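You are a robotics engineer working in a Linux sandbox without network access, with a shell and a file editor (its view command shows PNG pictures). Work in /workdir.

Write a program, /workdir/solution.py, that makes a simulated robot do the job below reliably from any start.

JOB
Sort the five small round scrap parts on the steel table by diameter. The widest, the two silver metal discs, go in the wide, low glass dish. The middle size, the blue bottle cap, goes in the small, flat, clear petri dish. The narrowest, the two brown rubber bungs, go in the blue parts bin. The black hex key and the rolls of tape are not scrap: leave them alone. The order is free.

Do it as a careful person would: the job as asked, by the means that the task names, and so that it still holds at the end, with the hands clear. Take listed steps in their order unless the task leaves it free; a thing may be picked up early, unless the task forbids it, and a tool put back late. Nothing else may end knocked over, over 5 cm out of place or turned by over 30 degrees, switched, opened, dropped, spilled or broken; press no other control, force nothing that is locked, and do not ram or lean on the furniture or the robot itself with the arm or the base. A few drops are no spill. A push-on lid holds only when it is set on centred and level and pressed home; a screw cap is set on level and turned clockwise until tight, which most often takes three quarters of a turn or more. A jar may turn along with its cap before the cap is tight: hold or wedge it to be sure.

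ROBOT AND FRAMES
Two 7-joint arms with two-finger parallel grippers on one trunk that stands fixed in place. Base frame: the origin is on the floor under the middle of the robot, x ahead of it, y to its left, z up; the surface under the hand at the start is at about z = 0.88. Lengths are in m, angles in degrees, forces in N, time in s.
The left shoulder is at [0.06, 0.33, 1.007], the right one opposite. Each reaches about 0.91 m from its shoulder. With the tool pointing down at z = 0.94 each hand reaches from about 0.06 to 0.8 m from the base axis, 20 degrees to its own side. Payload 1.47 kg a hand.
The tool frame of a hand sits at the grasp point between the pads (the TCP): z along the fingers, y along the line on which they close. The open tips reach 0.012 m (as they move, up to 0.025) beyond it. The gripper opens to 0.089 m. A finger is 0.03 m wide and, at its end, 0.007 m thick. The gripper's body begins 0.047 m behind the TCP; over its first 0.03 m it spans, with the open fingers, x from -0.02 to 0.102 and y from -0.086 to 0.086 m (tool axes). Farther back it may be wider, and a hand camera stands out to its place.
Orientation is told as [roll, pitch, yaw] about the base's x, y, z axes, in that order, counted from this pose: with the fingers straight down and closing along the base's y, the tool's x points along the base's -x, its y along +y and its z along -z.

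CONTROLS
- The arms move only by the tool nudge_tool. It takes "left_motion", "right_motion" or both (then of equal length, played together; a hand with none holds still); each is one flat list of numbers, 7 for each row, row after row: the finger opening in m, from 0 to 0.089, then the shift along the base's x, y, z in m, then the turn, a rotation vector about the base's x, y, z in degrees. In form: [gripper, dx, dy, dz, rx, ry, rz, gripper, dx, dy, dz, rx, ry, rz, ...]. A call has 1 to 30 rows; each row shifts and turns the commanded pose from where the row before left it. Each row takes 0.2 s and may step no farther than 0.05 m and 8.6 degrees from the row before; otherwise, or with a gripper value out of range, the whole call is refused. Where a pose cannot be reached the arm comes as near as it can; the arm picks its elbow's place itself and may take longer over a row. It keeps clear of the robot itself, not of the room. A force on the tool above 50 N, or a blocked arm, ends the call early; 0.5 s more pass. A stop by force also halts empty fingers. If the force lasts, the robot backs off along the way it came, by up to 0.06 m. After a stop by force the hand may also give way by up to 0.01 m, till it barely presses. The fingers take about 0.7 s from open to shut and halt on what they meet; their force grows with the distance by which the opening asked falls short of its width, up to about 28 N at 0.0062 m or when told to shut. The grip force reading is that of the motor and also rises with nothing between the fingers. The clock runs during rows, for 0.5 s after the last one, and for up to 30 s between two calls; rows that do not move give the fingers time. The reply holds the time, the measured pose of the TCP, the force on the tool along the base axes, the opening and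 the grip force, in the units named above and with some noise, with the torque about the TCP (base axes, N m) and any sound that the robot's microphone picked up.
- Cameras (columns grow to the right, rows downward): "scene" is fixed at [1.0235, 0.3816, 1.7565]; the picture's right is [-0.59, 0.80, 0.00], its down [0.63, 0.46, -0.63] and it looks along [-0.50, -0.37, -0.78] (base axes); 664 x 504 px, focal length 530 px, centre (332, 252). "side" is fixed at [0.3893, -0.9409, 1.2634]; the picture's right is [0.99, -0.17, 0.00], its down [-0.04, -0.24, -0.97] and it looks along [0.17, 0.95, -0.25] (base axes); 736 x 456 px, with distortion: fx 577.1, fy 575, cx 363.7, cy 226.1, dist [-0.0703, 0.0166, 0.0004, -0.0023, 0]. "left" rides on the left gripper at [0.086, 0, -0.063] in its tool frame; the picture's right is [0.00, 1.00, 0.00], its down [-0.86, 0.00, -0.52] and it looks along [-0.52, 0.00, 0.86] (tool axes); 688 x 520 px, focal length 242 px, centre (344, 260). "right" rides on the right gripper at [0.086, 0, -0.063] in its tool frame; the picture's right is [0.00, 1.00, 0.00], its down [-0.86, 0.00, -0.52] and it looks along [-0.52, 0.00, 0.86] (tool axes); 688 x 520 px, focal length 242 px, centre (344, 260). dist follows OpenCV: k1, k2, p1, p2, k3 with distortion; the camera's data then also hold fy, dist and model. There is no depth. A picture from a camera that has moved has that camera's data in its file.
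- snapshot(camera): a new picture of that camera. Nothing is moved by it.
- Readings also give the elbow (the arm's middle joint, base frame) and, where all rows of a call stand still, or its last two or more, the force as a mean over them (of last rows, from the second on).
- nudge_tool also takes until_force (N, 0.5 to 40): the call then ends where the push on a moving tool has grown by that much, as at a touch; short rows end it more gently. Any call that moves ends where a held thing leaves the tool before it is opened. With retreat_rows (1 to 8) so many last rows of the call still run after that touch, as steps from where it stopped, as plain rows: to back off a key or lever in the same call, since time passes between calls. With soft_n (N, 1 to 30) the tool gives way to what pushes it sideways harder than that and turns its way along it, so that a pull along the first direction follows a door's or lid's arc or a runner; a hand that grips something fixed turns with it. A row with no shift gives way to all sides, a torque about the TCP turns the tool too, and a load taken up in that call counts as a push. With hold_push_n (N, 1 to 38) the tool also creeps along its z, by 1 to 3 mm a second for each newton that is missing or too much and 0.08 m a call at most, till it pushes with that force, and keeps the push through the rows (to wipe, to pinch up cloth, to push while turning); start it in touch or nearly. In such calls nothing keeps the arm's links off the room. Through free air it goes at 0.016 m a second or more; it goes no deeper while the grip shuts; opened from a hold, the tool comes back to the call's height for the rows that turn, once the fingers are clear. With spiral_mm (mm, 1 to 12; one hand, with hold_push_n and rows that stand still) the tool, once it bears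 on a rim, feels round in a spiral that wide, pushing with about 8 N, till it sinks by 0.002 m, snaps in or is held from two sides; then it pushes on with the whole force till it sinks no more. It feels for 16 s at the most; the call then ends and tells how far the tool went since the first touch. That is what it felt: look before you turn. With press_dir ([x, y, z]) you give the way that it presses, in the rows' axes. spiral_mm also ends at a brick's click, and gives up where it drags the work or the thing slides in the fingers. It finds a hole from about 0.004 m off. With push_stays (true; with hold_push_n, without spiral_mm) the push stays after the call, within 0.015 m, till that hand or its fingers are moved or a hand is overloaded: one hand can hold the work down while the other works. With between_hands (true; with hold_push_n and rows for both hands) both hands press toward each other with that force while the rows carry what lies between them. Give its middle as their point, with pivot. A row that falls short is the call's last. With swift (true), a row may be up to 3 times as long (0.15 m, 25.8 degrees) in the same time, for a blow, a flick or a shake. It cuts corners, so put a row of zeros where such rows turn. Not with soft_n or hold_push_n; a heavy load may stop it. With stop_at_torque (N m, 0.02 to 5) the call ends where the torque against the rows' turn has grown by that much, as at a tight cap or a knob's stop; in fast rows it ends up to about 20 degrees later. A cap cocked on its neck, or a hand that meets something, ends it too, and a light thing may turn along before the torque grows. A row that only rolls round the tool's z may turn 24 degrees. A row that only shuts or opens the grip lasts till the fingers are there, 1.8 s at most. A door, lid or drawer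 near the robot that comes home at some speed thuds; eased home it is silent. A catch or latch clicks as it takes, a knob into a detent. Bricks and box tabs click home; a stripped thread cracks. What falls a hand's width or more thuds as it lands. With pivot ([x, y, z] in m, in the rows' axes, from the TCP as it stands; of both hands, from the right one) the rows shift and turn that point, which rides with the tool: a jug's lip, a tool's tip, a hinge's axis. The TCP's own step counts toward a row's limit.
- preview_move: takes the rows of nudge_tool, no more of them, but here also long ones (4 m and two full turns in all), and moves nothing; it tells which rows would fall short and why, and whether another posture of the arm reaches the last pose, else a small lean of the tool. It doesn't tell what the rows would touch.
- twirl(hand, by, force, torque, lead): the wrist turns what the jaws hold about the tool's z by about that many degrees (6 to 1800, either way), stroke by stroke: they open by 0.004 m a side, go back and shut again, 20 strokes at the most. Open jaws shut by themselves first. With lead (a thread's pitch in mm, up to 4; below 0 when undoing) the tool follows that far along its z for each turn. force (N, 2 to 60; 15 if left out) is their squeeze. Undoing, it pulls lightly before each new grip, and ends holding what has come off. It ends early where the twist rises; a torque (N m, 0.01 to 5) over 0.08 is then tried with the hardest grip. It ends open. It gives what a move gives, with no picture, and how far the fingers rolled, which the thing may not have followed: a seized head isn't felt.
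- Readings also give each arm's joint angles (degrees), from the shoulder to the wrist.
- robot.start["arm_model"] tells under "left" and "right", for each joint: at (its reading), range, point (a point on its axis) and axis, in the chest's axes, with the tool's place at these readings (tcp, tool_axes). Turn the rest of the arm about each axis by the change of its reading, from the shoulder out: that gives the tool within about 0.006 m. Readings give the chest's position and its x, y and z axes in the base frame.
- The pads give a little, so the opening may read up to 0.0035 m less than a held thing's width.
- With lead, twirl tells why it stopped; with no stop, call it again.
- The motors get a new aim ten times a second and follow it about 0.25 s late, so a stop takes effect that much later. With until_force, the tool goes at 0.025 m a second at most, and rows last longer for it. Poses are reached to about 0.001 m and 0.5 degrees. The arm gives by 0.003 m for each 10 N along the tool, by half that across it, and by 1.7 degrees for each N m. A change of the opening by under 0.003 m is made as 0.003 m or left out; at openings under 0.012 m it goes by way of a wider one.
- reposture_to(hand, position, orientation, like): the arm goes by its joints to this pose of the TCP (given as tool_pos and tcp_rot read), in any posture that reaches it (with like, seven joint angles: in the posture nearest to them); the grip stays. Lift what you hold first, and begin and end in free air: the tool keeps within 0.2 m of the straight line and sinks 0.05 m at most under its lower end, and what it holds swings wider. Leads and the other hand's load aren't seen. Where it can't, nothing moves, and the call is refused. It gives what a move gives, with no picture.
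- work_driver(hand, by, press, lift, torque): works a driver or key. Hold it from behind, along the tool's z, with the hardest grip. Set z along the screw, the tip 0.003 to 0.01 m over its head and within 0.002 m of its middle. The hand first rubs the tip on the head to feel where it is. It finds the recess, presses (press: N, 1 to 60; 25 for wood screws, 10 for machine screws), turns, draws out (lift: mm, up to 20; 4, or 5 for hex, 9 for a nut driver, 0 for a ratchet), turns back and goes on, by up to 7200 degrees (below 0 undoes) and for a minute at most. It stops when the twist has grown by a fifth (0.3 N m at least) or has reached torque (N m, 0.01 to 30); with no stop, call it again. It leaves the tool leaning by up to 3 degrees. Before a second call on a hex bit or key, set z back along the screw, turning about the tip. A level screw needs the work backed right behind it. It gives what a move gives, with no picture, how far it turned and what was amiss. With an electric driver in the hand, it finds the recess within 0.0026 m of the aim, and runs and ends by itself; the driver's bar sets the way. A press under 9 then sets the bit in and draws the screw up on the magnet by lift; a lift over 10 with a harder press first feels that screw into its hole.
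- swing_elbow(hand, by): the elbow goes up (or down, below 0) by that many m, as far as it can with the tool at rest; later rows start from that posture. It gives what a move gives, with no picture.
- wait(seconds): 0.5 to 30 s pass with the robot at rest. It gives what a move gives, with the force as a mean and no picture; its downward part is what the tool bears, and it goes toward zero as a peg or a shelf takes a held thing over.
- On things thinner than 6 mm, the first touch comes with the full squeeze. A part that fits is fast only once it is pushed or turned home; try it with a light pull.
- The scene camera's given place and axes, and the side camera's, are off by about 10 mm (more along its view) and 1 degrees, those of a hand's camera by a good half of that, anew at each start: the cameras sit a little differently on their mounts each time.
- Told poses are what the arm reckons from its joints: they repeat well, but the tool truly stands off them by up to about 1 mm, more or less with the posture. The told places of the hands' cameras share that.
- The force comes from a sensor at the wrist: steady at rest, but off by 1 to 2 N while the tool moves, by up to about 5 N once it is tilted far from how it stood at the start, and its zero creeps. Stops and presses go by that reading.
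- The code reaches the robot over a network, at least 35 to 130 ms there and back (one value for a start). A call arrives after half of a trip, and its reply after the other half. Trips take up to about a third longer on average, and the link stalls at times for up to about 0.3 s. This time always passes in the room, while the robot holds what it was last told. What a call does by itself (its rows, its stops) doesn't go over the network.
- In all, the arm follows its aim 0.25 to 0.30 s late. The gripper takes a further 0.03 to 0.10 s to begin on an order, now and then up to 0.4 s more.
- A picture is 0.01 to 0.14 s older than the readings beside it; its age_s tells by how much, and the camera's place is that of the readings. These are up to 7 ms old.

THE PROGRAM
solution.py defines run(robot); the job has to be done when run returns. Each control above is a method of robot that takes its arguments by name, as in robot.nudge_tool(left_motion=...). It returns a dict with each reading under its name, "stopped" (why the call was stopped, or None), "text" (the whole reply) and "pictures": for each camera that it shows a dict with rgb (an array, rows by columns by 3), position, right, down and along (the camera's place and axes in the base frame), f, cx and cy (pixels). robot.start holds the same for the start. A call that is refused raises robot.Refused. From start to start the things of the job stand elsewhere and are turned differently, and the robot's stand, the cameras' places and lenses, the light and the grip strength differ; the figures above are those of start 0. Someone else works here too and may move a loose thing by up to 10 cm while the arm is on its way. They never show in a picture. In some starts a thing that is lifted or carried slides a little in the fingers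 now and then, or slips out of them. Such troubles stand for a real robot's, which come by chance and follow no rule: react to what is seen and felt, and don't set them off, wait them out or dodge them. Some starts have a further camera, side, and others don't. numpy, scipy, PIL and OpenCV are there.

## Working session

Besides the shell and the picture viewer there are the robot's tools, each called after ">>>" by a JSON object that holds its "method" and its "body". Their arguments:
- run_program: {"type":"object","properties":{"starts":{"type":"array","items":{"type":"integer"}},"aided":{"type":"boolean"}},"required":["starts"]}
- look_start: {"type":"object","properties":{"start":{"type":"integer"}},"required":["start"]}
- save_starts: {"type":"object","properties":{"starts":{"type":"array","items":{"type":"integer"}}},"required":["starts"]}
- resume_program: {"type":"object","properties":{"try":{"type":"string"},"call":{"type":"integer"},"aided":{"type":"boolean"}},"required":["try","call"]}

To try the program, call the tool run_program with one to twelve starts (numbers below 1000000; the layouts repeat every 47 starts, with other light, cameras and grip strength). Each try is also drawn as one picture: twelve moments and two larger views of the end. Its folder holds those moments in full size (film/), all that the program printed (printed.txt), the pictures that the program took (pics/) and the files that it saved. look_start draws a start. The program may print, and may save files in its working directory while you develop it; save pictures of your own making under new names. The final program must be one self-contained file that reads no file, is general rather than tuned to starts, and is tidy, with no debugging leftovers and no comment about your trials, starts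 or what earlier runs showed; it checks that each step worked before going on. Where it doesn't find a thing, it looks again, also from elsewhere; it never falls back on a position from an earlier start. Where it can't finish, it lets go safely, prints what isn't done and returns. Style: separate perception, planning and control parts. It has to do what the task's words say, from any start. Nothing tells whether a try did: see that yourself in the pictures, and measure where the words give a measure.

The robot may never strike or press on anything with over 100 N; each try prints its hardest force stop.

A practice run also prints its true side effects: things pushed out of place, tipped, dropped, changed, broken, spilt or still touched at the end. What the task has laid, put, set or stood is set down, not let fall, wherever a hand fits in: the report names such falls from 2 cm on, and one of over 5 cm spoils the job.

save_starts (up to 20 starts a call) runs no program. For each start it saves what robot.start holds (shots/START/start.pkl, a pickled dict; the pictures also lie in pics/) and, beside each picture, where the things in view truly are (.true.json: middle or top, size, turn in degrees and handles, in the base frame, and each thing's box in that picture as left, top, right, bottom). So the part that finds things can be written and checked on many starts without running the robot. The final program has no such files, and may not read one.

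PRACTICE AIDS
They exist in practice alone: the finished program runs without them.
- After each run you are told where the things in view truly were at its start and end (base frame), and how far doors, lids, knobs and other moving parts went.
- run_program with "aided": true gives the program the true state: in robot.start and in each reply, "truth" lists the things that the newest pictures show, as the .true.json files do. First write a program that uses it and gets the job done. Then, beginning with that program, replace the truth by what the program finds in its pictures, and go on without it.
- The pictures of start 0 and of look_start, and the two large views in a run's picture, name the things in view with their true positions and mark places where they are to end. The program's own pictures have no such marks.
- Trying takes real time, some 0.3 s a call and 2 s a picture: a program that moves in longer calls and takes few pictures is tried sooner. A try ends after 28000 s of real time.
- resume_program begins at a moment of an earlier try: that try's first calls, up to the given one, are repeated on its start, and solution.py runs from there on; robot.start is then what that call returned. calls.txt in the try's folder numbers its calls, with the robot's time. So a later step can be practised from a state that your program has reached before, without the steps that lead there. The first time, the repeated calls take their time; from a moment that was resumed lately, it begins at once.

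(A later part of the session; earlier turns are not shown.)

```bash
cd /workdir; ls; ls dev dev/src; wc -l dev/src/*.py dev/*.py; cat dev/src/00_base.py
```

```text
dev
pics
runs
shots
solution.py
start0
view
dev:
_built.py
common.py
kin.py
lay.py
mk.py
ov.py
probe_head.py
src
tplan.py

dev/src:
00_base.py
20_planning.py
  185 dev/src/00_base.py
  485 dev/src/20_planning.py
  670 dev/_built.py
   41 dev/common.py
   35 dev/kin.py
   22 dev/lay.py
    5 dev/mk.py
   27 dev/ov.py
   63 dev/probe_head.py
   33 dev/tplan.py
 1566 total
"""Sorts five round scrap parts by diameter: discs to the glass dish, cap to the petri dish, bungs to the bin.

The program has three parts. Perception fits the known shapes to the pictures, keeps the cameras
calibrated and maps the clutter. Planning finds grasps, places and collision-free routes for the
whole arm. Control moves the hands, and checks every step by sight and by feel.

Lengths are in metres and angles in radians, except in the calls to the robot.
"""
import itertools
from dataclasses import dataclass, field, replace

import cv2
import numpy as np
from scipy import ndimage
from scipy.optimize import least_squares
from scipy.spatial import cKDTree
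from scipy.spatial.transform import Rotation

# ======================================================================================
# The job, and the shapes of the things and of the robot
# ======================================================================================

TABLE = 0.88
UP = np.array([0.0, 0.0, 1.0])
SIDES = ("left", "right")
DEG = np.pi / 180

HOME = {"disc": "dish", "cap": "petri", "bung": "bin"}
COUNT = {"bin": 1, "cap": 1, "bung": 2, "dish": 1, "disc": 2, "petri": 1}

# Round things as circles (radius, height above the foot), from the foot upward.
RINGS = {
    "bung": ((0.0195, 0.0), (0.0145, 0.031)),
    "cap": ((0.0235, 0.0), (0.0235, 0.026)),
    "disc": ((0.0275, 0.0), (0.0275, 0.003), (0.024, 0.006), (0.012, 0.006), (0.012, 0.020)),
    "petri": ((0.044, 0.0), (0.044, 0.014)),
    "dish": ((0.098, 0.0), (0.100, 0.085)),
}
# The angles from the vertical at which a part's axis can come to rest.
REST_TILTS = {"bung": (0.0, 99 * DEG, np.pi), "cap": (0.0, np.pi / 2), "disc": (0.0, 132 * DEG, np.pi)}
WALL = {"petri": 0.0015, "dish": 0.005, "bin": 0.005}
FLOOR = {"petri": 0.0015, "dish": 0.003, "bin": 0.003}
BIN_HALF = np.array([0.075, 0.1175])   # the low front is at the bin's own -y
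BIN_HEIGHT, BIN_LIP, BIN_POST, BIN_LEDGE = 0.125, 0.065, 0.012, 0.014


def rotation_z(angle):
    return Rotation.from_rotvec(np.multiply.outer(angle, UP)).as_matrix()


def wrap(angle):
    return (angle + np.pi) % (2 * np.pi) - np.pi


def box_distance(points, centre, half):
    excess = np.abs(points - centre) - half
    return np.linalg.norm(np.maximum(excess, 0), axis=-1) + np.minimum(excess.max(-1), 0)


def chain(a, b, radius, spacing):
    """Spheres (x, y, z, radius) along a line."""
    count = int(np.linalg.norm(np.subtract(b, a)) / spacing) + 2
    return [(*point, radius) for point in np.linspace(a, b, count)]


def carry_spheres(spheres, position, rotation):
    """Spheres given in a moving frame, at each of a batch of places of that frame."""
    centres = spheres[:, :3] @ np.swapaxes(rotation, -1, -2) + position[..., None, :]
    return np.concatenate([centres, np.broadcast_to(spheres[:, 3:], centres.shape[:-1] + (1,))], -1)


def height_of(kind):
    return BIN_HEIGHT if kind == "bin" else RINGS[kind][-1][1]


def radius_of(kind):
    return np.hypot(*BIN_HALF) if kind == "bin" else max(radius for radius, _ in RINGS[kind])


def depth_below_centre(kind, axis_z):
    """How far a round thing reaches below its centre when its axis has this vertical component."""
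    across = np.sqrt(np.maximum(1 - np.square(axis_z), 0))
    return np.max([r * across - (h - height_of(kind) / 2) * axis_z for r, h in RINGS[kind]], axis=0)


@dataclass(eq=False)
class Thing:
    """A part or a container. `tilt` is the angle of its axis from the vertical, toward `yaw`."""
    kind: str
    xy: np.ndarray
    yaw: float = 0.0
    tilt: float = 0.0
    floor: float = TABLE

    @property
    def axis(self):
        return rotation_z(self.yaw) @ [np.sin(self.tilt), 0.0, np.cos(self.tilt)]

    @property
    def centre(self):
        depth = BIN_HEIGHT / 2 if self.kind == "bin" else depth_below_centre(self.kind, np.cos(self.tilt))
        return np.array([*self.xy, self.floor + depth])

    def local(self, points):
        """Points in the frame of the thing's foot, turned by its yaw."""
        return (points - [*self.xy, self.floor]) @ rotation_z(self.yaw)

    def inset(self, xy):
        """How far points lie within a container's walls, seen from above (below zero: outside)."""
        offset = (xy - self.xy) @ rotation_z(self.yaw)[:2, :2]
        if self.kind == "bin":
            return (BIN_HALF - np.abs(offset)).min(-1) - WALL["bin"]
        return radius_of(self.kind) - np.linalg.norm(offset, axis=-1) - WALL[self.kind]

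    def distance(self, points):
        """Distance from points to a part's body or to a container's walls."""
        p, height = self.local(points), height_of(self.kind)
        if self.kind == "bin":
            (w, l), t = BIN_HALF, WALL["bin"] / 2
            p[..., 0] = np.abs(p[..., 0])
            walls = (((w - t, 0, 0), (t, l, height)),
                     ((0, l - t, 0), (w, t, height)),
                     ((0, t - l, 0), (w, t, BIN_LIP)),
                     ((w, t - l, 0), (BIN_POST, t, height)),
                     ((0, l, height - 0.015), (w, BIN_LEDGE, 0.008)))
            return np.min([box_distance(p, centre, half) for centre, half in walls], axis=0)
        radial, radius = np.linalg.norm(p[..., :2], axis=-1), radius_of(self.kind)
        if self.kind in WALL:
            half = WALL[self.kind] / 2
            return box_distance(np.stack([radial, p[..., 2]], -1), (radius - half, 0), (half, height))
        if self.tilt:
            return np.linalg.norm(points - self.centre, axis=-1) - np.hypot(radius, height / 2)
        return box_distance(np.stack([radial, p[..., 2]], -1), (0, 0), (radius, height))


OPEN = 0.089
FINGER_HALF_WIDTH = 0.015
CAMERA_MOUNT = np.array([0.086, 0.0, -0.063])
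CAMERA_ALONG = np.array([-0.52, 0.0, 0.854])


def finger_swing(gap):
    """Angle of the fingers' parallel links from the tool's axis."""
    return np.arcsin((0.0355 - (OPEN - gap) / 2) / 0.055)


def tip_reach(gap):
    """How far the fingertips stand beyond the TCP."""
    return 0.055 * np.cos(finger_swing(gap)) - 0.030


def hand_spheres(gap):
    """The gripper with its camera as spheres in the tool frame."""
    tip, swing = tip_reach(gap), finger_swing(gap) + 27.4 * DEG
    spheres = [(0.093, 0, -0.084, 0.021), (0, 0, -0.082, 0.027), (0, 0, -0.108, 0.032), (0, 0, -0.135, 0.037),
               (0, 0, -0.165, 0.041), *chain((0.04, 0, -0.12), (0.072, 0, -0.098), 0.009, 0.02)]
    for s in (-1, 1):
        root = (0, s * (gap / 2 + 0.012), tip - 0.047)
        knuckle = (0, s * (0.035 + 0.047 * np.sin(swing)), -0.091 + 0.047 * np.cos(swing))
        for x, back in itertools.product((-0.0105, 0, 0.0105), (0.005, 0.014, 0.024, 0.034)):
            radius = 0.005 if back < 0.02 else 0.0065
            spheres.append((x, s * (gap / 2 + radius - 0.0005), tip - back, radius))
        spheres += [(x, *root[1:], 0.012) for x in (-0.005, 0.005)]
        spheres += chain(root, knuckle, 0.010, 0.02)[1:] + chain(knuckle, (0, s * 0.035, -0.091), 0.010, 0.02)[1:-1]
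        spheres += [(0, s * 0.022, -0.082, 0.027), (0, s * 0.02, -0.108, 0.032), (0, s * 0.043, -0.17, 0.014)]
        spheres += [(-0.046, s * 0.007, z, 0.014) for z in (-0.094, -0.112)]
        for x in (-1, 1):
            spheres += chain((x * 0.011, s * 0.039, -0.058), (x * 0.023, s * 0.034, -0.14), 0.013, 0.021)
            spheres.append((x * 0.011, s * 0.014, -0.058, 0.013))
    return np.array(spheres)


# The left arm's links as capsules (joint that moves it, ends, radius), from the shoulder with all
# joints at zero. The right arm is its mirror image.
LINKS = (
    (1, (0, 0, 0), (0, -0.075, 0), 0.050), (1, (0, -0.075, 0), (0, -0.07, 0.11), 0.047),
    (1, (0, -0.07, 0.11), (0, 0, 0.11), 0.047), (1, (0, 0, 0.11), (0, 0, 0.19), 0.045),
    (2, (0, 0, 0.19), (0.0525, -0.028, 0.293), 0.045), (2, (0.0525, -0.028, 0.293), (0.0525, 0.068, 0.293), 0.044),
    (3, (0.0525, 0.068, 0.293), (-0.025, 0.06, 0.408), 0.043), (3, (-0.025, 0.06, 0.408), (-0.025, 0, 0.408), 0.045),
    (3, (0.03, 0.05, 0.33), (-0.025, 0, 0.408), 0.040), (3, (-0.025, 0, 0.408), (-0.025, 0, 0.51), 0.043),
    (4, (-0.025, 0, 0.51), (-0.025, 0.048, 0.58), 0.039), (4, (-0.025, 0.048, 0.58), (-0.025, 0.05, 0.6355), 0.041),
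    (4, (-0.025, 0, 0.51), (-0.025, 0.02, 0.6355), 0.038),
    (5, (-0.025, -0.022, 0.6355), (-0.101, -0.003, 0.615), 0.042),
    (5, (-0.025, -0.022, 0.6355), (-0.101, -0.003, 0.68), 0.041), (5, (-0.101, 0, 0.615), (-0.101, 0, 0.71), 0.041),
)
```

```bash
cd /workdir; cat dev/src/20_planning.py; cat dev/tplan.py; cat dev/common.py dev/mk.py
```

```text
# ======================================================================================
# Planning
# ======================================================================================
#
# A tool pose is (x, y, z, roll, pitch, lean). Roll turns the camera's side away from the line
# from the shoulder, pitch tips the fingers toward the camera's side, lean tips them sideways.

X, Y, Z, ROLL, PITCH, LEAN = range(6)
FINGERS_DOWN = np.diag([1.0, -1.0, -1.0])
WRIST_BACK, WRIST_OFFSET = 0.247, 0.076   # from the TCP to the wrist's centre
WRIST_REACH = 0.6445                      # from the shoulder to there, with the elbow still bent
MIN_ELBOW = 34 * DEG
JOINT_MARGIN = 8 * DEG
MAX_ROLL = 155 * DEG

TOUCH_MARGIN, TOUCH_COMFORT = 0.003, 0.014    # hand to things, on a slow approach
LINK_MARGIN, LINK_COMFORT = 0.008, 0.035      # arm to things
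TRAVEL_MARGIN, TRAVEL_COMFORT = 0.012, 0.030  # hand to things, on the way
SWING_MARGIN = 0.04                           # round a change of posture
LAST_STRETCH = 0.015                          # every approach ends with this much straight down
BLOCKED = 100.0                               # costs from here on mean "can't be done"


def tightness(clearance, margin, comfort):
    """Cost of a clearance: none when it is comfortable, BLOCKED when it is under the margin."""
    short = np.maximum(comfort - clearance, 0) / (comfort - margin)
    return np.where(short > 1, BLOCKED + 10 * short, 3 * short ** 2)


class Arm:
    """Kinematics and body of one arm. Joint angles and poses come in batches."""

    def __init__(self, start, side):
        model, chest = start["arm_model"][side], np.array(start["chest axes"]).T
        origin = np.array(start["chest position"])
        self.side, self.mirror = side, 1 if side == "left" else -1
        self.limits = np.radians(model["range"])
        self.points = np.array(model["point"]) @ chest.T + origin
        self.axes = np.array(model["axis"]) @ chest.T
        self.axes /= np.linalg.norm(self.axes, axis=1, keepdims=True)
        turn, shift = (frame[0] for frame in self.frames(-np.radians([model["at"]])))
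        self.points = np.einsum("jab,jb->ja", turn, self.points) + shift
        self.axes = np.einsum("jab,jb->ja", turn, self.axes)
        self.tcp = turn[6] @ (chest @ model["tcp"] + origin) + shift[6]
        self.tcp_axes = Rotation.from_matrix(turn[6] @ chest @ np.array(model["tool_axes"]).T).as_matrix()
        self.shoulder = self.points[0]
        links = [(joint, *sphere) for joint, a, b, radius in LINKS for sphere in chain(a, b, radius, 0.035)]
        self.link_joints = np.array([link[0] for link in links])
        self.link_spheres = np.array([link[1:] for link in links]) * [1, self.mirror, 1, 1] + [*self.shoulder, 0]

    def frames(self, q):
        """Rotation and shift of everything beyond each joint."""
        turns, shifts = np.empty((len(q), 7, 3, 3)), np.empty((len(q), 7, 3))
        turn, shift = np.eye(3), np.zeros(3)
        for j, (axis, point) in enumerate(zip(self.axes, self.points)):
            cross, angle = np.cross(np.eye(3), axis), q[:, j, None, None]
            step = np.eye(3) + np.sin(angle) * cross + (1 - np.cos(angle)) * (cross @ cross)
            shift = shift + (turn @ (point - step @ point)[..., None])[..., 0]
            turn = turn @ step
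            turns[:, j], shifts[:, j] = turn, shift
        return turns, shifts

    def tool(self, q):
        """TCP, tool axes and Jacobian."""
        turns, shifts = self.frames(q)
        position = turns[:, 6] @ self.tcp + shifts[:, 6]
        axes = np.einsum("njab,jb->nja", turns, self.axes)
        points = np.einsum("njab,jb->nja", turns, self.points) + shifts
        jacobian = np.concatenate([np.cross(axes, position[:, None] - points), axes], 2).transpose(0, 2, 1)
        return position, turns[:, 6] @ self.tcp_axes, jacobian

    def links(self, q):
        """The links as spheres."""
        turns, shifts = (frame[:, self.link_joints] for frame in self.frames(q))
        centres = np.einsum("nsab,sb->nsa", turns, self.link_spheres[:, :3]) + shifts
        return np.concatenate([centres, np.broadcast_to(self.link_spheres[:, 3:], centres.shape[:2] + (1,))], 2)

    def bearing(self, position):
        return np.arctan2(position[..., Y] - self.shoulder[Y], position[..., X] - self.shoulder[X])

    def rotation(self, pose):
        angles = np.stack([self.bearing(pose) + pose[..., ROLL], -pose[..., PITCH], pose[..., LEAN]], -1)
        matrices = Rotation.from_euler("ZYX", angles.reshape(-1, 3)).as_matrix() @ FINGERS_DOWN
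        return matrices.reshape(pose.shape[:-1] + (3, 3))

    def pose(self, position, rotation, q):
        yaw, pitch, lean = Rotation.from_matrix(rotation @ FINGERS_DOWN).as_euler("ZYX")
        last_joint = self.mirror * q[6]
        return np.array([*position, last_joint + wrap(yaw - self.bearing(position) - last_joint), -pitch, lean])

    def stretch(self, pose):
        """The least distance from the shoulder at which the wrist can hold these poses."""
        along = self.rotation(pose)[..., 2]
        offset = self.shoulder - pose[..., :3] + WRIST_BACK * along
        axial = np.sum(offset * along, -1)
        return np.hypot(axial, np.linalg.norm(offset - axial[..., None] * along, axis=-1) - WRIST_OFFSET)

    def pulled_in(self, pose, reach=WRIST_REACH - 0.015):
        """The pose, drawn toward the shoulder until it is in easy reach."""
        pose = pose.copy()
        inward = (self.shoulder - pose[:3])[:2] / np.linalg.norm((self.shoulder - pose[:3])[:2])
        for _ in range(4):
            pose[:2] += inward * max(self.stretch(pose) - reach, 0) * 1.1
        return pose

    def solve(self, q, pose, rounds):
        """Joint angles for poses by the least joint motion from q, and how far they miss."""
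        rotation = self.rotation(pose)
        for remaining in range(rounds, -1, -1):
            position, axes, jacobian = self.tool(q)
            turn = Rotation.from_matrix(rotation @ axes.transpose(0, 2, 1)).as_rotvec()
            error = np.concatenate([pose[..., :3] - position, turn], 1)
            if remaining:
                gram = jacobian @ jacobian.transpose(0, 2, 1) + 2e-5 * np.eye(6)
                step = (jacobian.transpose(0, 2, 1) @ np.linalg.solve(gram, error[..., None]))[..., 0]
                q = q + step * np.minimum(1, 0.3 / (np.abs(step).max(1, keepdims=True) + 1e-9))
                q[:, 3] = np.maximum(q[:, 3], MIN_ELBOW - 5 * DEG)
        return q, np.linalg.norm(error, axis=1)

    def follow(self, q, paths):
        """The postures the arm takes by itself along paths of poses, and where it can't follow."""
        postures, failed = [], []
        for poses in paths.transpose(1, 0, 2):
            q, miss = self.solve(q, poses, 3)
            room = np.minimum(q - self.limits[:, 0], self.limits[:, 1] - q).min(1)
            postures.append(q)
            failed.append((miss > 0.003) | (room < JOINT_MARGIN) | (q[:, 3] < MIN_ELBOW))
        return np.stack(postures, 1), np.stack(failed, 1)

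    def postures(self, pose, swivel):
        """Postures for poses, with the elbow swung out of the upright plane by about `swivel`."""
        bend = np.arccos(np.clip(self.stretch(pose) / 0.649, 0, 1))
        q = np.stack([-self.mirror * self.bearing(pose), 1.2 - bend, swivel, 0.4 + 2 * bend, -swivel,
                      np.full(len(pose), 1.0), self.mirror * pose[:, ROLL]], 1)
        return self.solve(q, pose, 18)[0]


class Obstacles:
    """What one arm has to keep clear of."""

    def __init__(self, things, clutter, robot_spheres):
        self.things, self.clutter = things, clutter
        self.robot = cKDTree(robot_spheres[:, :3])
        self.robot_radii = np.append(robot_spheres[:, 3], 0.0)

    def clearance(self, spheres, table=True):
        """The least gap between any obstacle and each set of spheres."""
        points, radii = spheres[..., :3].reshape(-1, 3), spheres[..., 3].ravel()
        distance = self.clutter.distance(points)
        if table:
            distance = np.minimum(distance, points[:, Z] - TABLE)
        for thing in self.things:
            near = np.flatnonzero(points[:, Z] - radii < thing.floor + height_of(thing.kind) + 0.06)
            near = near[np.abs(points[near, :2] - thing.xy).max(1) - radii[near] < radius_of(thing.kind) + 0.05]
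            distance[near] = np.minimum(distance[near], thing.distance(points[near]))
        large = np.flatnonzero(radii > 0.02)
        gap, index = self.robot.query(points[large], distance_upper_bound=0.2)
        distance[large] = np.minimum(distance[large], gap - self.robot_radii[index] - 0.02)
        return (distance - radii).reshape(spheres.shape[:-1]).min(-1)


@dataclass
class Load:
    """A part as it sits in the fingers, in the tool frame."""
    kind: str
    centre: np.ndarray
    axis: np.ndarray
    width: float
    pitch: float

    def spheres(self):
        across = np.linalg.svd(self.axis[None])[2][1:]
        spheres = []
        for radius, height in RINGS[self.kind][::2 if self.kind == "disc" else 1]:
            level = np.clip(height, 0.004, height_of(self.kind) - 0.004) - height_of(self.kind) / 2
            for angle in np.arange(10) * np.pi / 5:
                rim = (radius - 0.004) * (np.cos(angle) * across[0] + np.sin(angle) * across[1])
                spheres.append((*(self.centre + level * self.axis + rim), 0.005))
        return np.array(spheres)


@dataclass
class Goal:
    """A pose for the tool, the way in from the hover above it, and a posture that suits both."""
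    final: np.ndarray
    hover: np.ndarray
    gap: float
    cost: float
    drop: float = 0.0
    posture: np.ndarray = None   # at the hover

    def approach(self):
        """The corners of the way from the hover to the final pose."""
        above = self.final + min(LAST_STRETCH, self.hover[Z] - self.final[Z]) * np.eye(6)[Z]
        return np.array([self.hover, above, self.final])

    def shifted(self, xy):
        shift = np.array([*xy, 0, 0, 0, 0])
        return replace(self, final=self.final + shift, hover=self.hover + shift)


@dataclass
class Route:
    """Poses to pass through on the way to a goal's hover, perhaps with a change of posture between."""
    goal: Goal
    before: np.ndarray
    swing_to: np.ndarray = None
    after: np.ndarray = ()


def path_progress(corners):
    """Distance along a path of poses, with turns counted by how far they move the hand."""
    steps = np.linalg.norm(np.diff(corners, axis=0) * [1, 1, 1, 0.12, 0.2, 0.2], axis=1)
    return np.concatenate([[0], np.cumsum(steps + 1e-9)])


def resample(corners, count):
    progress = path_progress(corners)
    return np.stack([np.interp(np.linspace(0, progress[-1], count), progress, c) for c in corners.T], 1)


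# How each upright part is taken: its width there, and the heights of the fingertips and of the grip.
GRIPS = {"disc": (0.024, 0.0085, 0.016), "cap": (0.047, 0.010, 0.018), "bung": (0.033, 0.009, 0.016)}
RELEASE = {"disc": 0.016, "cap": 0.008, "bung": 0.016}   # how much wider the fingers open to let go
SET_TILT = {"disc": 20 * DEG, "cap": 4 * DEG, "bung": 70 * DEG}   # how far a part may lean as it is set down


class Planner:
    """Finds goals and routes for one arm among the present obstacles."""

    def __init__(self, arm, obstacles, pose, posture):
        self.arm, self.obstacles, self.pose, self.posture = arm, obstacles, pose, posture
        self.random = np.random.default_rng(0)

    # ---- clearances

    def hand_clearance(self, poses, spheres, table=True):
        return self.obstacles.clearance(carry_spheres(spheres, poses[..., :3], self.arm.rotation(poses)), table)

    def link_clearance(self, postures):
        """Clearance of the links from the obstacles, and of the hand from its own shoulder."""
        q = postures.reshape(-1, 7)
        links, upper = self.arm.links(q), self.arm.link_joints == 1
        hand = carry_spheres(np.array([(0, 0, 0, 0.05), (0, 0, -0.08, 0.08), (0.09, 0, -0.08, 0.02),
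                                       (0, 0, -0.17, 0.05), (0, 0, -0.26, 0.05)]), *self.arm.tool(q)[:2])
        gaps = np.linalg.norm(hand[:, :, None, :3] - links[:, None, upper, :3], axis=-1)
        own = (gaps - hand[:, :, None, 3] - links[:, None, upper, 3]).min((1, 2))
        return np.minimum(self.obstacles.clearance(links[:, ~upper]), own).reshape(postures.shape[:-1])

    def approach_cost(self, postures, goals, spheres, backward=False):
        """Cost of the way between hovers and final poses from these postures, and the postures at its end."""
        paths = np.array([resample(goal.approach(), 14)[::-1 if backward else 1] for goal in goals])
        postures, failed = self.arm.follow(postures, paths)
        cost = tightness(self.link_clearance(postures).min(1), LINK_MARGIN, LINK_COMFORT)
        cost += tightness(self.hand_clearance(paths, spheres, table=False).min(1), TOUCH_MARGIN, TOUCH_COMFORT)
        return cost + BLOCKED * failed.any(1), postures[:, -1]

    # ---- goals

    def search(self, realise, low, high, gap, spheres, rise, count):
        """The best goals over a box of settings, by sampling and sampling again round the best.

        `realise` turns settings into final poses, costs and drops. The last setting slants the
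        way in from the vertical (0) to the tool's axis (1).
        """
        low, high = np.array(low), np.array(high)
        settings = np.clip(self.random.uniform(low - 0.05 * (high - low), high, (count, len(low))), low, high)
        for spread in (0.08, 0.03, None):
            final, cost, drop = realise(settings)
            cost = cost + tightness(WRIST_REACH - self.arm.stretch(final), 0, 0.02) / 2
            cost += 0.1 * np.abs(final[:, ROLL] - self.pose[ROLL]) + 0.1 * final[:, ROLL] ** 2
            keep = np.argsort(cost)[:count // 3]
            touch = tightness(self.hand_clearance(final[keep], spheres, False), TOUCH_MARGIN, TOUCH_COMFORT)
            keep = keep[np.argsort(cost[keep] + touch)[:160]]
            hover, way_cost = self.hovers(final[keep], settings[keep, -1], drop[keep], spheres, rise)
            total = cost[keep] + way_cost
            order = self.varied(np.argsort(total), (settings[keep] - low) / (high - low + 1e-9), 24)
            best = keep[order]
            if spread:
                noise = self.random.normal(size=(40, len(best), len(low))) * spread * (high - low)
                noise[0] = 0
                settings = np.clip(settings[best] + noise, low, high).reshape(-1, len(low))
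                count = len(settings)
        goals = [Goal(final[i], hover[k], gap, cost[i], drop[i]) for i, k in zip(best, order) if total[k] < BLOCKED]
        return self.with_postures(goals, spheres)

    @staticmethod
    def varied(order, settings, count):
        """The first entries of `order`, leaving out those nearly alike an earlier one."""
        chosen = []
        for index in order:
            if len(chosen) < count and all(np.abs(settings[index] - settings[k])[:-1].max() > 0.04 for k in chosen):
< truncated lines 295-313 >
...]

    def with_postures(self, goals, spheres):
        """Those goals that the whole arm can take, each with its best posture, cheapest first."""
        if not goals:
            return []
        swivels = np.radians([0, -25, 25, -55, 55, -90, 90, -125, 125])
        many = [goal for goal in goals for _ in swivels]
        postures = self.arm.postures(np.array([goal.final for goal in many]), np.tile(swivels, len(goals)))
        cost, postures = self.approach_cost(postures, many, spheres, backward=True)
        cost = cost.reshape(len(goals), -1) + 0.3 * swivels ** 2
        postures = postures.reshape(len(goals), -1, 7)
        goals = [replace(goal, cost=goal.cost + c.min(), posture=q[c.argmin()])
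                 for goal, c, q in zip(goals, cost, postures)]
        return sorted((goal for goal in goals if goal.cost < BLOCKED), key=lambda goal: goal.cost)

    def grasps(self, part):
        """Goals for taking a part; the fingers close level and stay off its support."""
        width, tip_height, grip_height = GRIPS[part.kind]
        middle = part.centre
        if part.tilt:
            width, tip_height = 2 * radius_of(part.kind), 0.005
            if part.kind == "disc":
                middle = middle - 0.007 * part.axis
            grip_height = max(middle[Z] - part.floor, 0.015)
        lying = 0 < part.tilt < np.pi
        bearing = self.arm.bearing(middle)

        def realise(settings):
            roll, pitch = settings[:, 0], settings[:, 1] * (np.abs(settings[:, 1]) > 4 * DEG)
            sine, cosine = np.sin(np.abs(pitch)) + 1e-9, np.cos(pitch)
            # The part's axis is to halve the pad's level chord at the height of the grip.
            rise = min(grip_height - tip_height, 0.009)
            chord = (-rise * sine / cosine + np.minimum(rise * cosine / sine, 2 * FINGER_HALF_WIDTH / cosine
                                                        - rise * sine / cosine)) / 2
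            ahead = np.where(pitch < 0, -1, 1) * (FINGER_HALF_WIDTH * cosine - tip_reach(width) * sine - chord)
            final = np.zeros((len(settings), 6))
            final[:, :2] = middle[:2] + ahead[:, None] * np.stack([np.cos(bearing + roll), np.sin(bearing + roll)], 1)
            final[:, Z] = part.floor + tip_height + tip_reach(width) * cosine + FINGER_HALF_WIDTH * sine
            final[:, ROLL], final[:, PITCH] = roll + wrap(bearing - self.arm.bearing(final)), pitch
            cost = 2.5 * pitch ** 2 + 0.5 * np.abs(pitch) + self.table_cost(final, spheres, part.floor)
            if lying:
                cost += np.minimum(80 * np.sin(bearing + roll - part.yaw) ** 2, 12)
            return final, cost, np.zeros(len(settings))

        goals = []
        for extra, penalty in ((0.026, 0.0), (0.016, 1.0)):
            if not goals or goals[0].cost > 2.5:
                gap = min(width + extra, OPEN)
                spheres = hand_spheres(gap)
                found = self.search(realise, (-MAX_ROLL, -35 * DEG, 0), (MAX_ROLL, 64 * DEG, 1), gap, spheres, 0.07, 1500)
                goals = sorted(goals + [replace(g, cost=g.cost + penalty) for g in found], key=lambda g: g.cost)
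        return goals

    def table_cost(self, poses, spheres, floor):
        """Cost of the hand coming near the floor under it; the fingertips may come nearest."""
        heights = poses[:, Z, None] + self.arm.rotation(poses)[:, 2] @ spheres[:, :3].T - spheres[:, 3] - floor
        tips = spheres[:, 3] < 0.007
        return (tightness(heights[:, ~tips].min(1), 0.005, TOUCH_COMFORT)
                + tightness(heights[:, tips].min(1), 0.002, 0.004))

    def load(self, part, goal):
        """How a part will sit in the fingers after this grasp."""
        rotation = self.arm.rotation(goal.final)
        width = 2 * radius_of(part.kind) if part.tilt else GRIPS[part.kind][0]
        return Load(part.kind, (part.centre - goal.final[:3]) @ rotation, part.axis @ rotation, width, goal.final[PITCH])

    def places(self, load, middle, half, floor, rise, spot_cost, tilt_limit, max_drop=0.0):
        """Goals for setting a load down within `half` of `middle`, on a floor at that height."""
        gap = load.width + RELEASE[load.kind]
        hand = hand_spheres(gap)
        spheres = np.vstack([hand, load.spheres()])

        def realise(settings):
            x, y, drop, roll, pitch, lean = settings[:, :6].T
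            drop = np.maximum(drop, 0)
            final = np.stack([x, y, np.zeros_like(x), roll, pitch, lean], 1)
            rotation, bearing = self.arm.rotation(final), self.arm.bearing(final)
            final[:, Z] = floor + drop + depth_below_centre(load.kind, rotation[:, 2] @ load.axis)
            final[:, :3] -= rotation @ load.centre
            final[:, ROLL] += wrap(bearing - self.arm.bearing(final))
            tilt = np.hypot(pitch - load.pitch, lean)
            cost = spot_cost(settings[:, :2]) + 2 * (drop > 0) + 250 * drop + self.table_cost(final, hand, floor)
            return final, cost + 0.5 * tilt + 2 * (tilt / tilt_limit) ** 2 + 0.5 * pitch ** 2, drop

        lean = tilt_limit * 0.7 if tilt_limit > 30 * DEG else 0.0
        low = (*(middle - half), -max_drop / 2, -MAX_ROLL, max(load.pitch - tilt_limit, -55 * DEG), -lean, 0)
        high = (*(middle + half), max_drop, MAX_ROLL, min(load.pitch + tilt_limit, 68 * DEG), lean, 1)
        return self.search(realise, low, high, gap, spheres, rise, 12000 if max_drop else 3000)

    def places_in(self, load, container):
        """Goals for setting a load down in a container, well away from its walls."""
        radius = radius_of(load.kind)

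        def spot_cost(xy):
            return tightness(container.inset(xy) - radius, 0.006, 0.018)

        half = 0.0 if container.kind == "petri" else radius_of(container.kind) - radius - 0.01
        return self.places(load, container.xy, half, TABLE + FLOOR[container.kind],
                           max(height_of(container.kind) + 0.02, 0.07), spot_cost, SET_TILT[load.kind],
                           0.09 if container.kind == "bin" else 0.0)

    # ---- routes

    def candidate_paths(self, hover):
        """Paths from the present pose: straight, over the top at several heights, and round by the body."""
        paths = [np.array([self.pose, hover])]
        top = max(self.pose[Z], hover[Z])
        for level in (top, top + 0.04, top + 0.09, top + 0.16, max(top + 0.05, TABLE + 0.46)):
            ends = [self.arm.pulled_in(np.array([*pose[:2], level, *pose[3:]])) if level > pose[Z] else pose
                    for pose in (self.pose, hover)]
            paths.append(np.array([self.pose, *ends, hover]))
            if level > top + 0.05:
                inner = [self.arm.pulled_in(end, 0.40) for end in ends]
                paths.append(np.array([self.pose, ends[0], *inner, ends[1], hover]))
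        return paths

    def route(self, goals, spheres, approach_spheres):
        """The best route to one of the goals, or None. `spheres` is the hand as it travels."""
        for first in range(0, min(len(goals), 12), 3):
            options = [(goal, path) for goal in goals[first:first + 3] for path in self.candidate_paths(goal.hover)]
            route = self.best_route(options, spheres, approach_spheres)
            if route:
                return route
        return None

    def best_route(self, options, spheres, approach_spheres):
        count = 44
        goals, corners = zip(*options)
        paths = np.array([resample(path, count) for path in corners])
        lengths = np.array([path_progress(path)[-1] for path in corners])
        leaving = np.outer(lengths, np.linspace(0, 1, count)) < 0.15

        def along(clearance, margin, comfort, now):
            """Cost at each sample. A tight spot in which the arm already stands may be left."""
            excused = leaving & (clearance > now - 0.003)
            return tightness(np.where(excused, np.maximum(clearance, margin + 0.002), clearance), margin, comfort)

        hand = self.hand_clearance(paths, spheres)
        base = along(hand, TRAVEL_MARGIN, TRAVEL_COMFORT, hand[0, 0]).max(1) + 1.5 * lengths
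        base += [goal.cost for goal in goals]

        forward, failed = self.arm.follow(np.tile(self.posture, (len(paths), 1)), paths)
        links = self.link_clearance(forward)
        forward_cost = along(links, LINK_MARGIN, LINK_COMFORT, links[0, 0]) + BLOCKED * (failed & ~leaving)
        entry_cost = self.approach_cost(forward[:, -1], goals, approach_spheres)[0]
        planned = np.array([goal.posture for goal in goals])
        planned_cost = self.approach_cost(planned, goals, approach_spheres)[0]
        strain = 0.3 * np.linalg.norm(forward[:, -1] - planned, axis=1) ** 2
        direct = base + forward_cost.max(1) + entry_cost - planned_cost + strain
        best = direct.argmin()
        route, cost = Route(goals[best], corners[best]), min(direct[best], BLOCKED)
        if cost < base.min() + 1.0:
            return route if cost < BLOCKED else None

        backward, failed = (values[:, ::-1] for values in self.arm.follow(planned, paths[:, ::-1]))
        back_links = self.link_clearance(backward)
        backward_cost = tightness(back_links, LINK_MARGIN, LINK_COMFORT) + BLOCKED * failed
        swung = np.maximum(np.maximum.accumulate(forward_cost, 1), np.maximum.accumulate(backward_cost[:, ::-1], 1)[:, ::-1])
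        swung += base[:, None] + 0.7 + tightness(np.min([hand, links, back_links], 0), SWING_MARGIN, 0.08) / 3
        for best in np.argsort(swung.min(1))[:8]:
            sample = swung[best].argmin()
            if swung[best, sample] < cost and self.can_swing(forward[best, sample], backward[best, sample], spheres):
                passed = path_progress(corners[best]) < lengths[best] * sample / (count - 1)
                pose = paths[best, sample]
                return Route(goals[best], np.vstack([corners[best][passed], pose]), backward[best, sample],
                             np.vstack([pose, corners[best][~passed]]))
        return route if cost < BLOCKED else None

    def can_swing(self, q_from, q_to, spheres):
        postures = np.linspace(q_from, q_to, 12)
        hand = self.obstacles.clearance(carry_spheres(spheres, *self.arm.tool(postures)[:2]))
        return min(hand.min(), self.link_clearance(postures).min()) > SWING_MARGIN * 0.75
from common import *; import mk,time,sys
from lay import frame
S=mk.module(); np.set_printoptions(precision=3,suppress=True,linewidth=170)
KIND={'blank flange':'disc','crystallising dish':'dish','cap':'cap','petri dish':'petri','rubber bung':'bung','parts bin':'bin'}
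class TrueClutter:
    def __init__(s,st):
        R,o,y=frame(st); s.box=S.Thing('bin',o+R@[-.327,.357],np.radians(y-11)); s.tape=o+R@[.345,.004]; s.bot=o+R@[-.41,.52]
    def distance(s,P):
        d=S.box_distance(s.box.local(P),(0,0,0),(.08,.07,.35))
        for c,r,h in((s.tape,.065,.05),(s.bot,.06,.31)):
            d=np.minimum(d,S.box_distance(np.c_[np.linalg.norm(P[:,:2]-c,axis=1),P[:,2]-.88],(0,0),(r,h)))
        return d
def things(s): return [S.Thing(KIND[t['name']],np.array(t['centre'][:2]),np.radians(t['yaw']) if t['name']=='parts bin' else 0.) for t in truth(s) if t['name'] in KIND]
def planner(s,side,T,skip):
    st=load(s); A=S.Arm(st,side); q=np.radians(st[side+'_joint angles']); p,R,_=A.tool(q[None])
    return S.Planner(A,S.Obstacles([t for t in T if t is not skip],TrueClutter(s),np.array([[0,0,1.,.04]])),A.pose(p[0],R[0],q),q)
def show(g): return 'none' if not g else 'c%.1f d%.0f r%.0f p%.0f l%.0f g%.0f'%(g[0].cost,g[0].drop*1000,*np.degrees(g[0].final[3:]),g[0].gap*1000)
if __name__=='__main__':
  for s in map(int,sys.argv[1:]):
    T=things(s); t0=time.time()
    for part in T:
        if part.kind not in S.HOME: continue
        home=[t for t in T if t.kind==S.HOME[part.kind]][0]; out=[]
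        for side in S.SIDES:
            P=planner(s,side,T,part)
            if np.linalg.norm(part.xy-P.arm.shoulder[:2])>.93: continue
            g=P.grasps(part)
            if not g: continue
            pl=P.places_in(P.load(part,g[0]),home)
            out.append((g[0].cost+(pl[0].cost if pl else 100),side[0]+' '+show(g)+' -> '+show(pl)))
        out.sort()
        if not out or out[0][0]>4: print(s,part.kind,part.xy,' | '.join(o[1] for o in out))
    print(s,'t %.1f'%(time.time()-t0),flush=True)
import pickle, json, glob, os, numpy as np, cv2
def load(s):
    d=pickle.load(open(f'/workdir/shots/{s}/start.pkl','rb'))
    return d
def truth(s):
    out={}
    for f in sorted(glob.glob(f'/workdir/shots/{s}/pics/*.true.json')):
        for t in json.load(open(f))['things']:
            out[(t['name'],tuple(t['centre']))]=t
    return list(out.values())
def starts(): return sorted(int(x) for x in os.listdir('/workdir/shots'))
def save(name,rgb): cv2.imwrite('/workdir/view/'+name, cv2.cvtColor(np.ascontiguousarray(rgb),cv2.COLOR_RGB2BGR))
def grid(ims,cols):
    h=max(i.shape[0] for i in ims); w=max(i.shape[1] for i in ims)
    rows=(len(ims)+cols-1)//cols
    out=np.zeros((rows*h,cols*w,3),np.uint8)
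    for k,i in enumerate(ims):
        if i.ndim==2: i=np.dstack([i]*3)
        out[(k//cols)*h:(k//cols)*h+i.shape[0],(k%cols)*w:(k%cols)*w+i.shape[1]]=i
    return out
def label(im,t,p=(5,20),s=.6):
    im=np.ascontiguousarray(im).copy()
    cv2.putText(im,t,p,cv2.FONT_HERSHEY_SIMPLEX,s,(0,0,0),3); cv2.putText(im,t,p,cv2.FONT_HERSHEY_SIMPLEX,s,(255,255,0),1); return im
def proj(p,X):
    d=np.asarray(X,float)-p['position']; z=d@p['along']; x=(d@p['right'])/z; y=(d@p['down'])/z
    if 'dist' in p:
        k1,k2,p1,p2,k3=p['dist']; r2=x*x+y*y; s=1+k1*r2+k2*r2*r2+k3*r2**3
        x,y=x*s+2*p1*x*y+p2*(r2+2*x*x),y*s+p1*(r2+2*y*y)+2*p2*x*y
    return np.stack([p['cx']+p['f']*x,p['cy']+p.get('fy',p['f'])*y],-1)
def rect(p,o,ex,ey,xr,yr,res,g=0.02):
    xs=np.arange(xr[0],xr[1],res); ys=np.arange(yr[0],yr[1],res)
    X=np.asarray(o)+xs[None,:,None]*np.asarray(ex)+ys[:,None,None]*np.asarray(ey)
    uv=(proj(p,X)-.5).astype(np.float32); im=cv2.remap(p['rgb'],uv[...,0],uv[...,1],cv2.INTER_CUBIC)
    if g:
        o2=im.copy()
        for x in np.arange(np.ceil(xr[0]/g),xr[1]/g)*g: u=int(round((x-xr[0])/res)); cv2.line(o2,(u,0),(u,im.shape[0]),(0,255,0),1)
        for y in np.arange(np.ceil(yr[0]/g),yr[1]/g)*g: v=int(round((y-yr[0])/res)); cv2.line(o2,(0,v),(im.shape[1],v),(0,255,0),1)
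        im=cv2.addWeighted(im,.7,o2,.3,0)
        for x in np.arange(np.ceil(xr[0]/g),xr[1]/g)*g: im=label(im,'%d'%round(x*100),(int((x-xr[0])/res)-6,12),.4)
        for y in np.arange(np.ceil(yr[0]/g),yr[1]/g)*g: im=label(im,'%d'%round(y*100),(0,int((y-yr[0])/res)+4),.4)
    return im
import glob,sys,types
def source(skip=()): return ''.join(open(f).read() for f in sorted(glob.glob('/workdir/dev/src/*.py')) if not any(s in f for s in skip))
def module(skip=()):
    open('/workdir/dev/_built.py','w').write(source(skip))
    import importlib,_built; return importlib.reload(_built)
```

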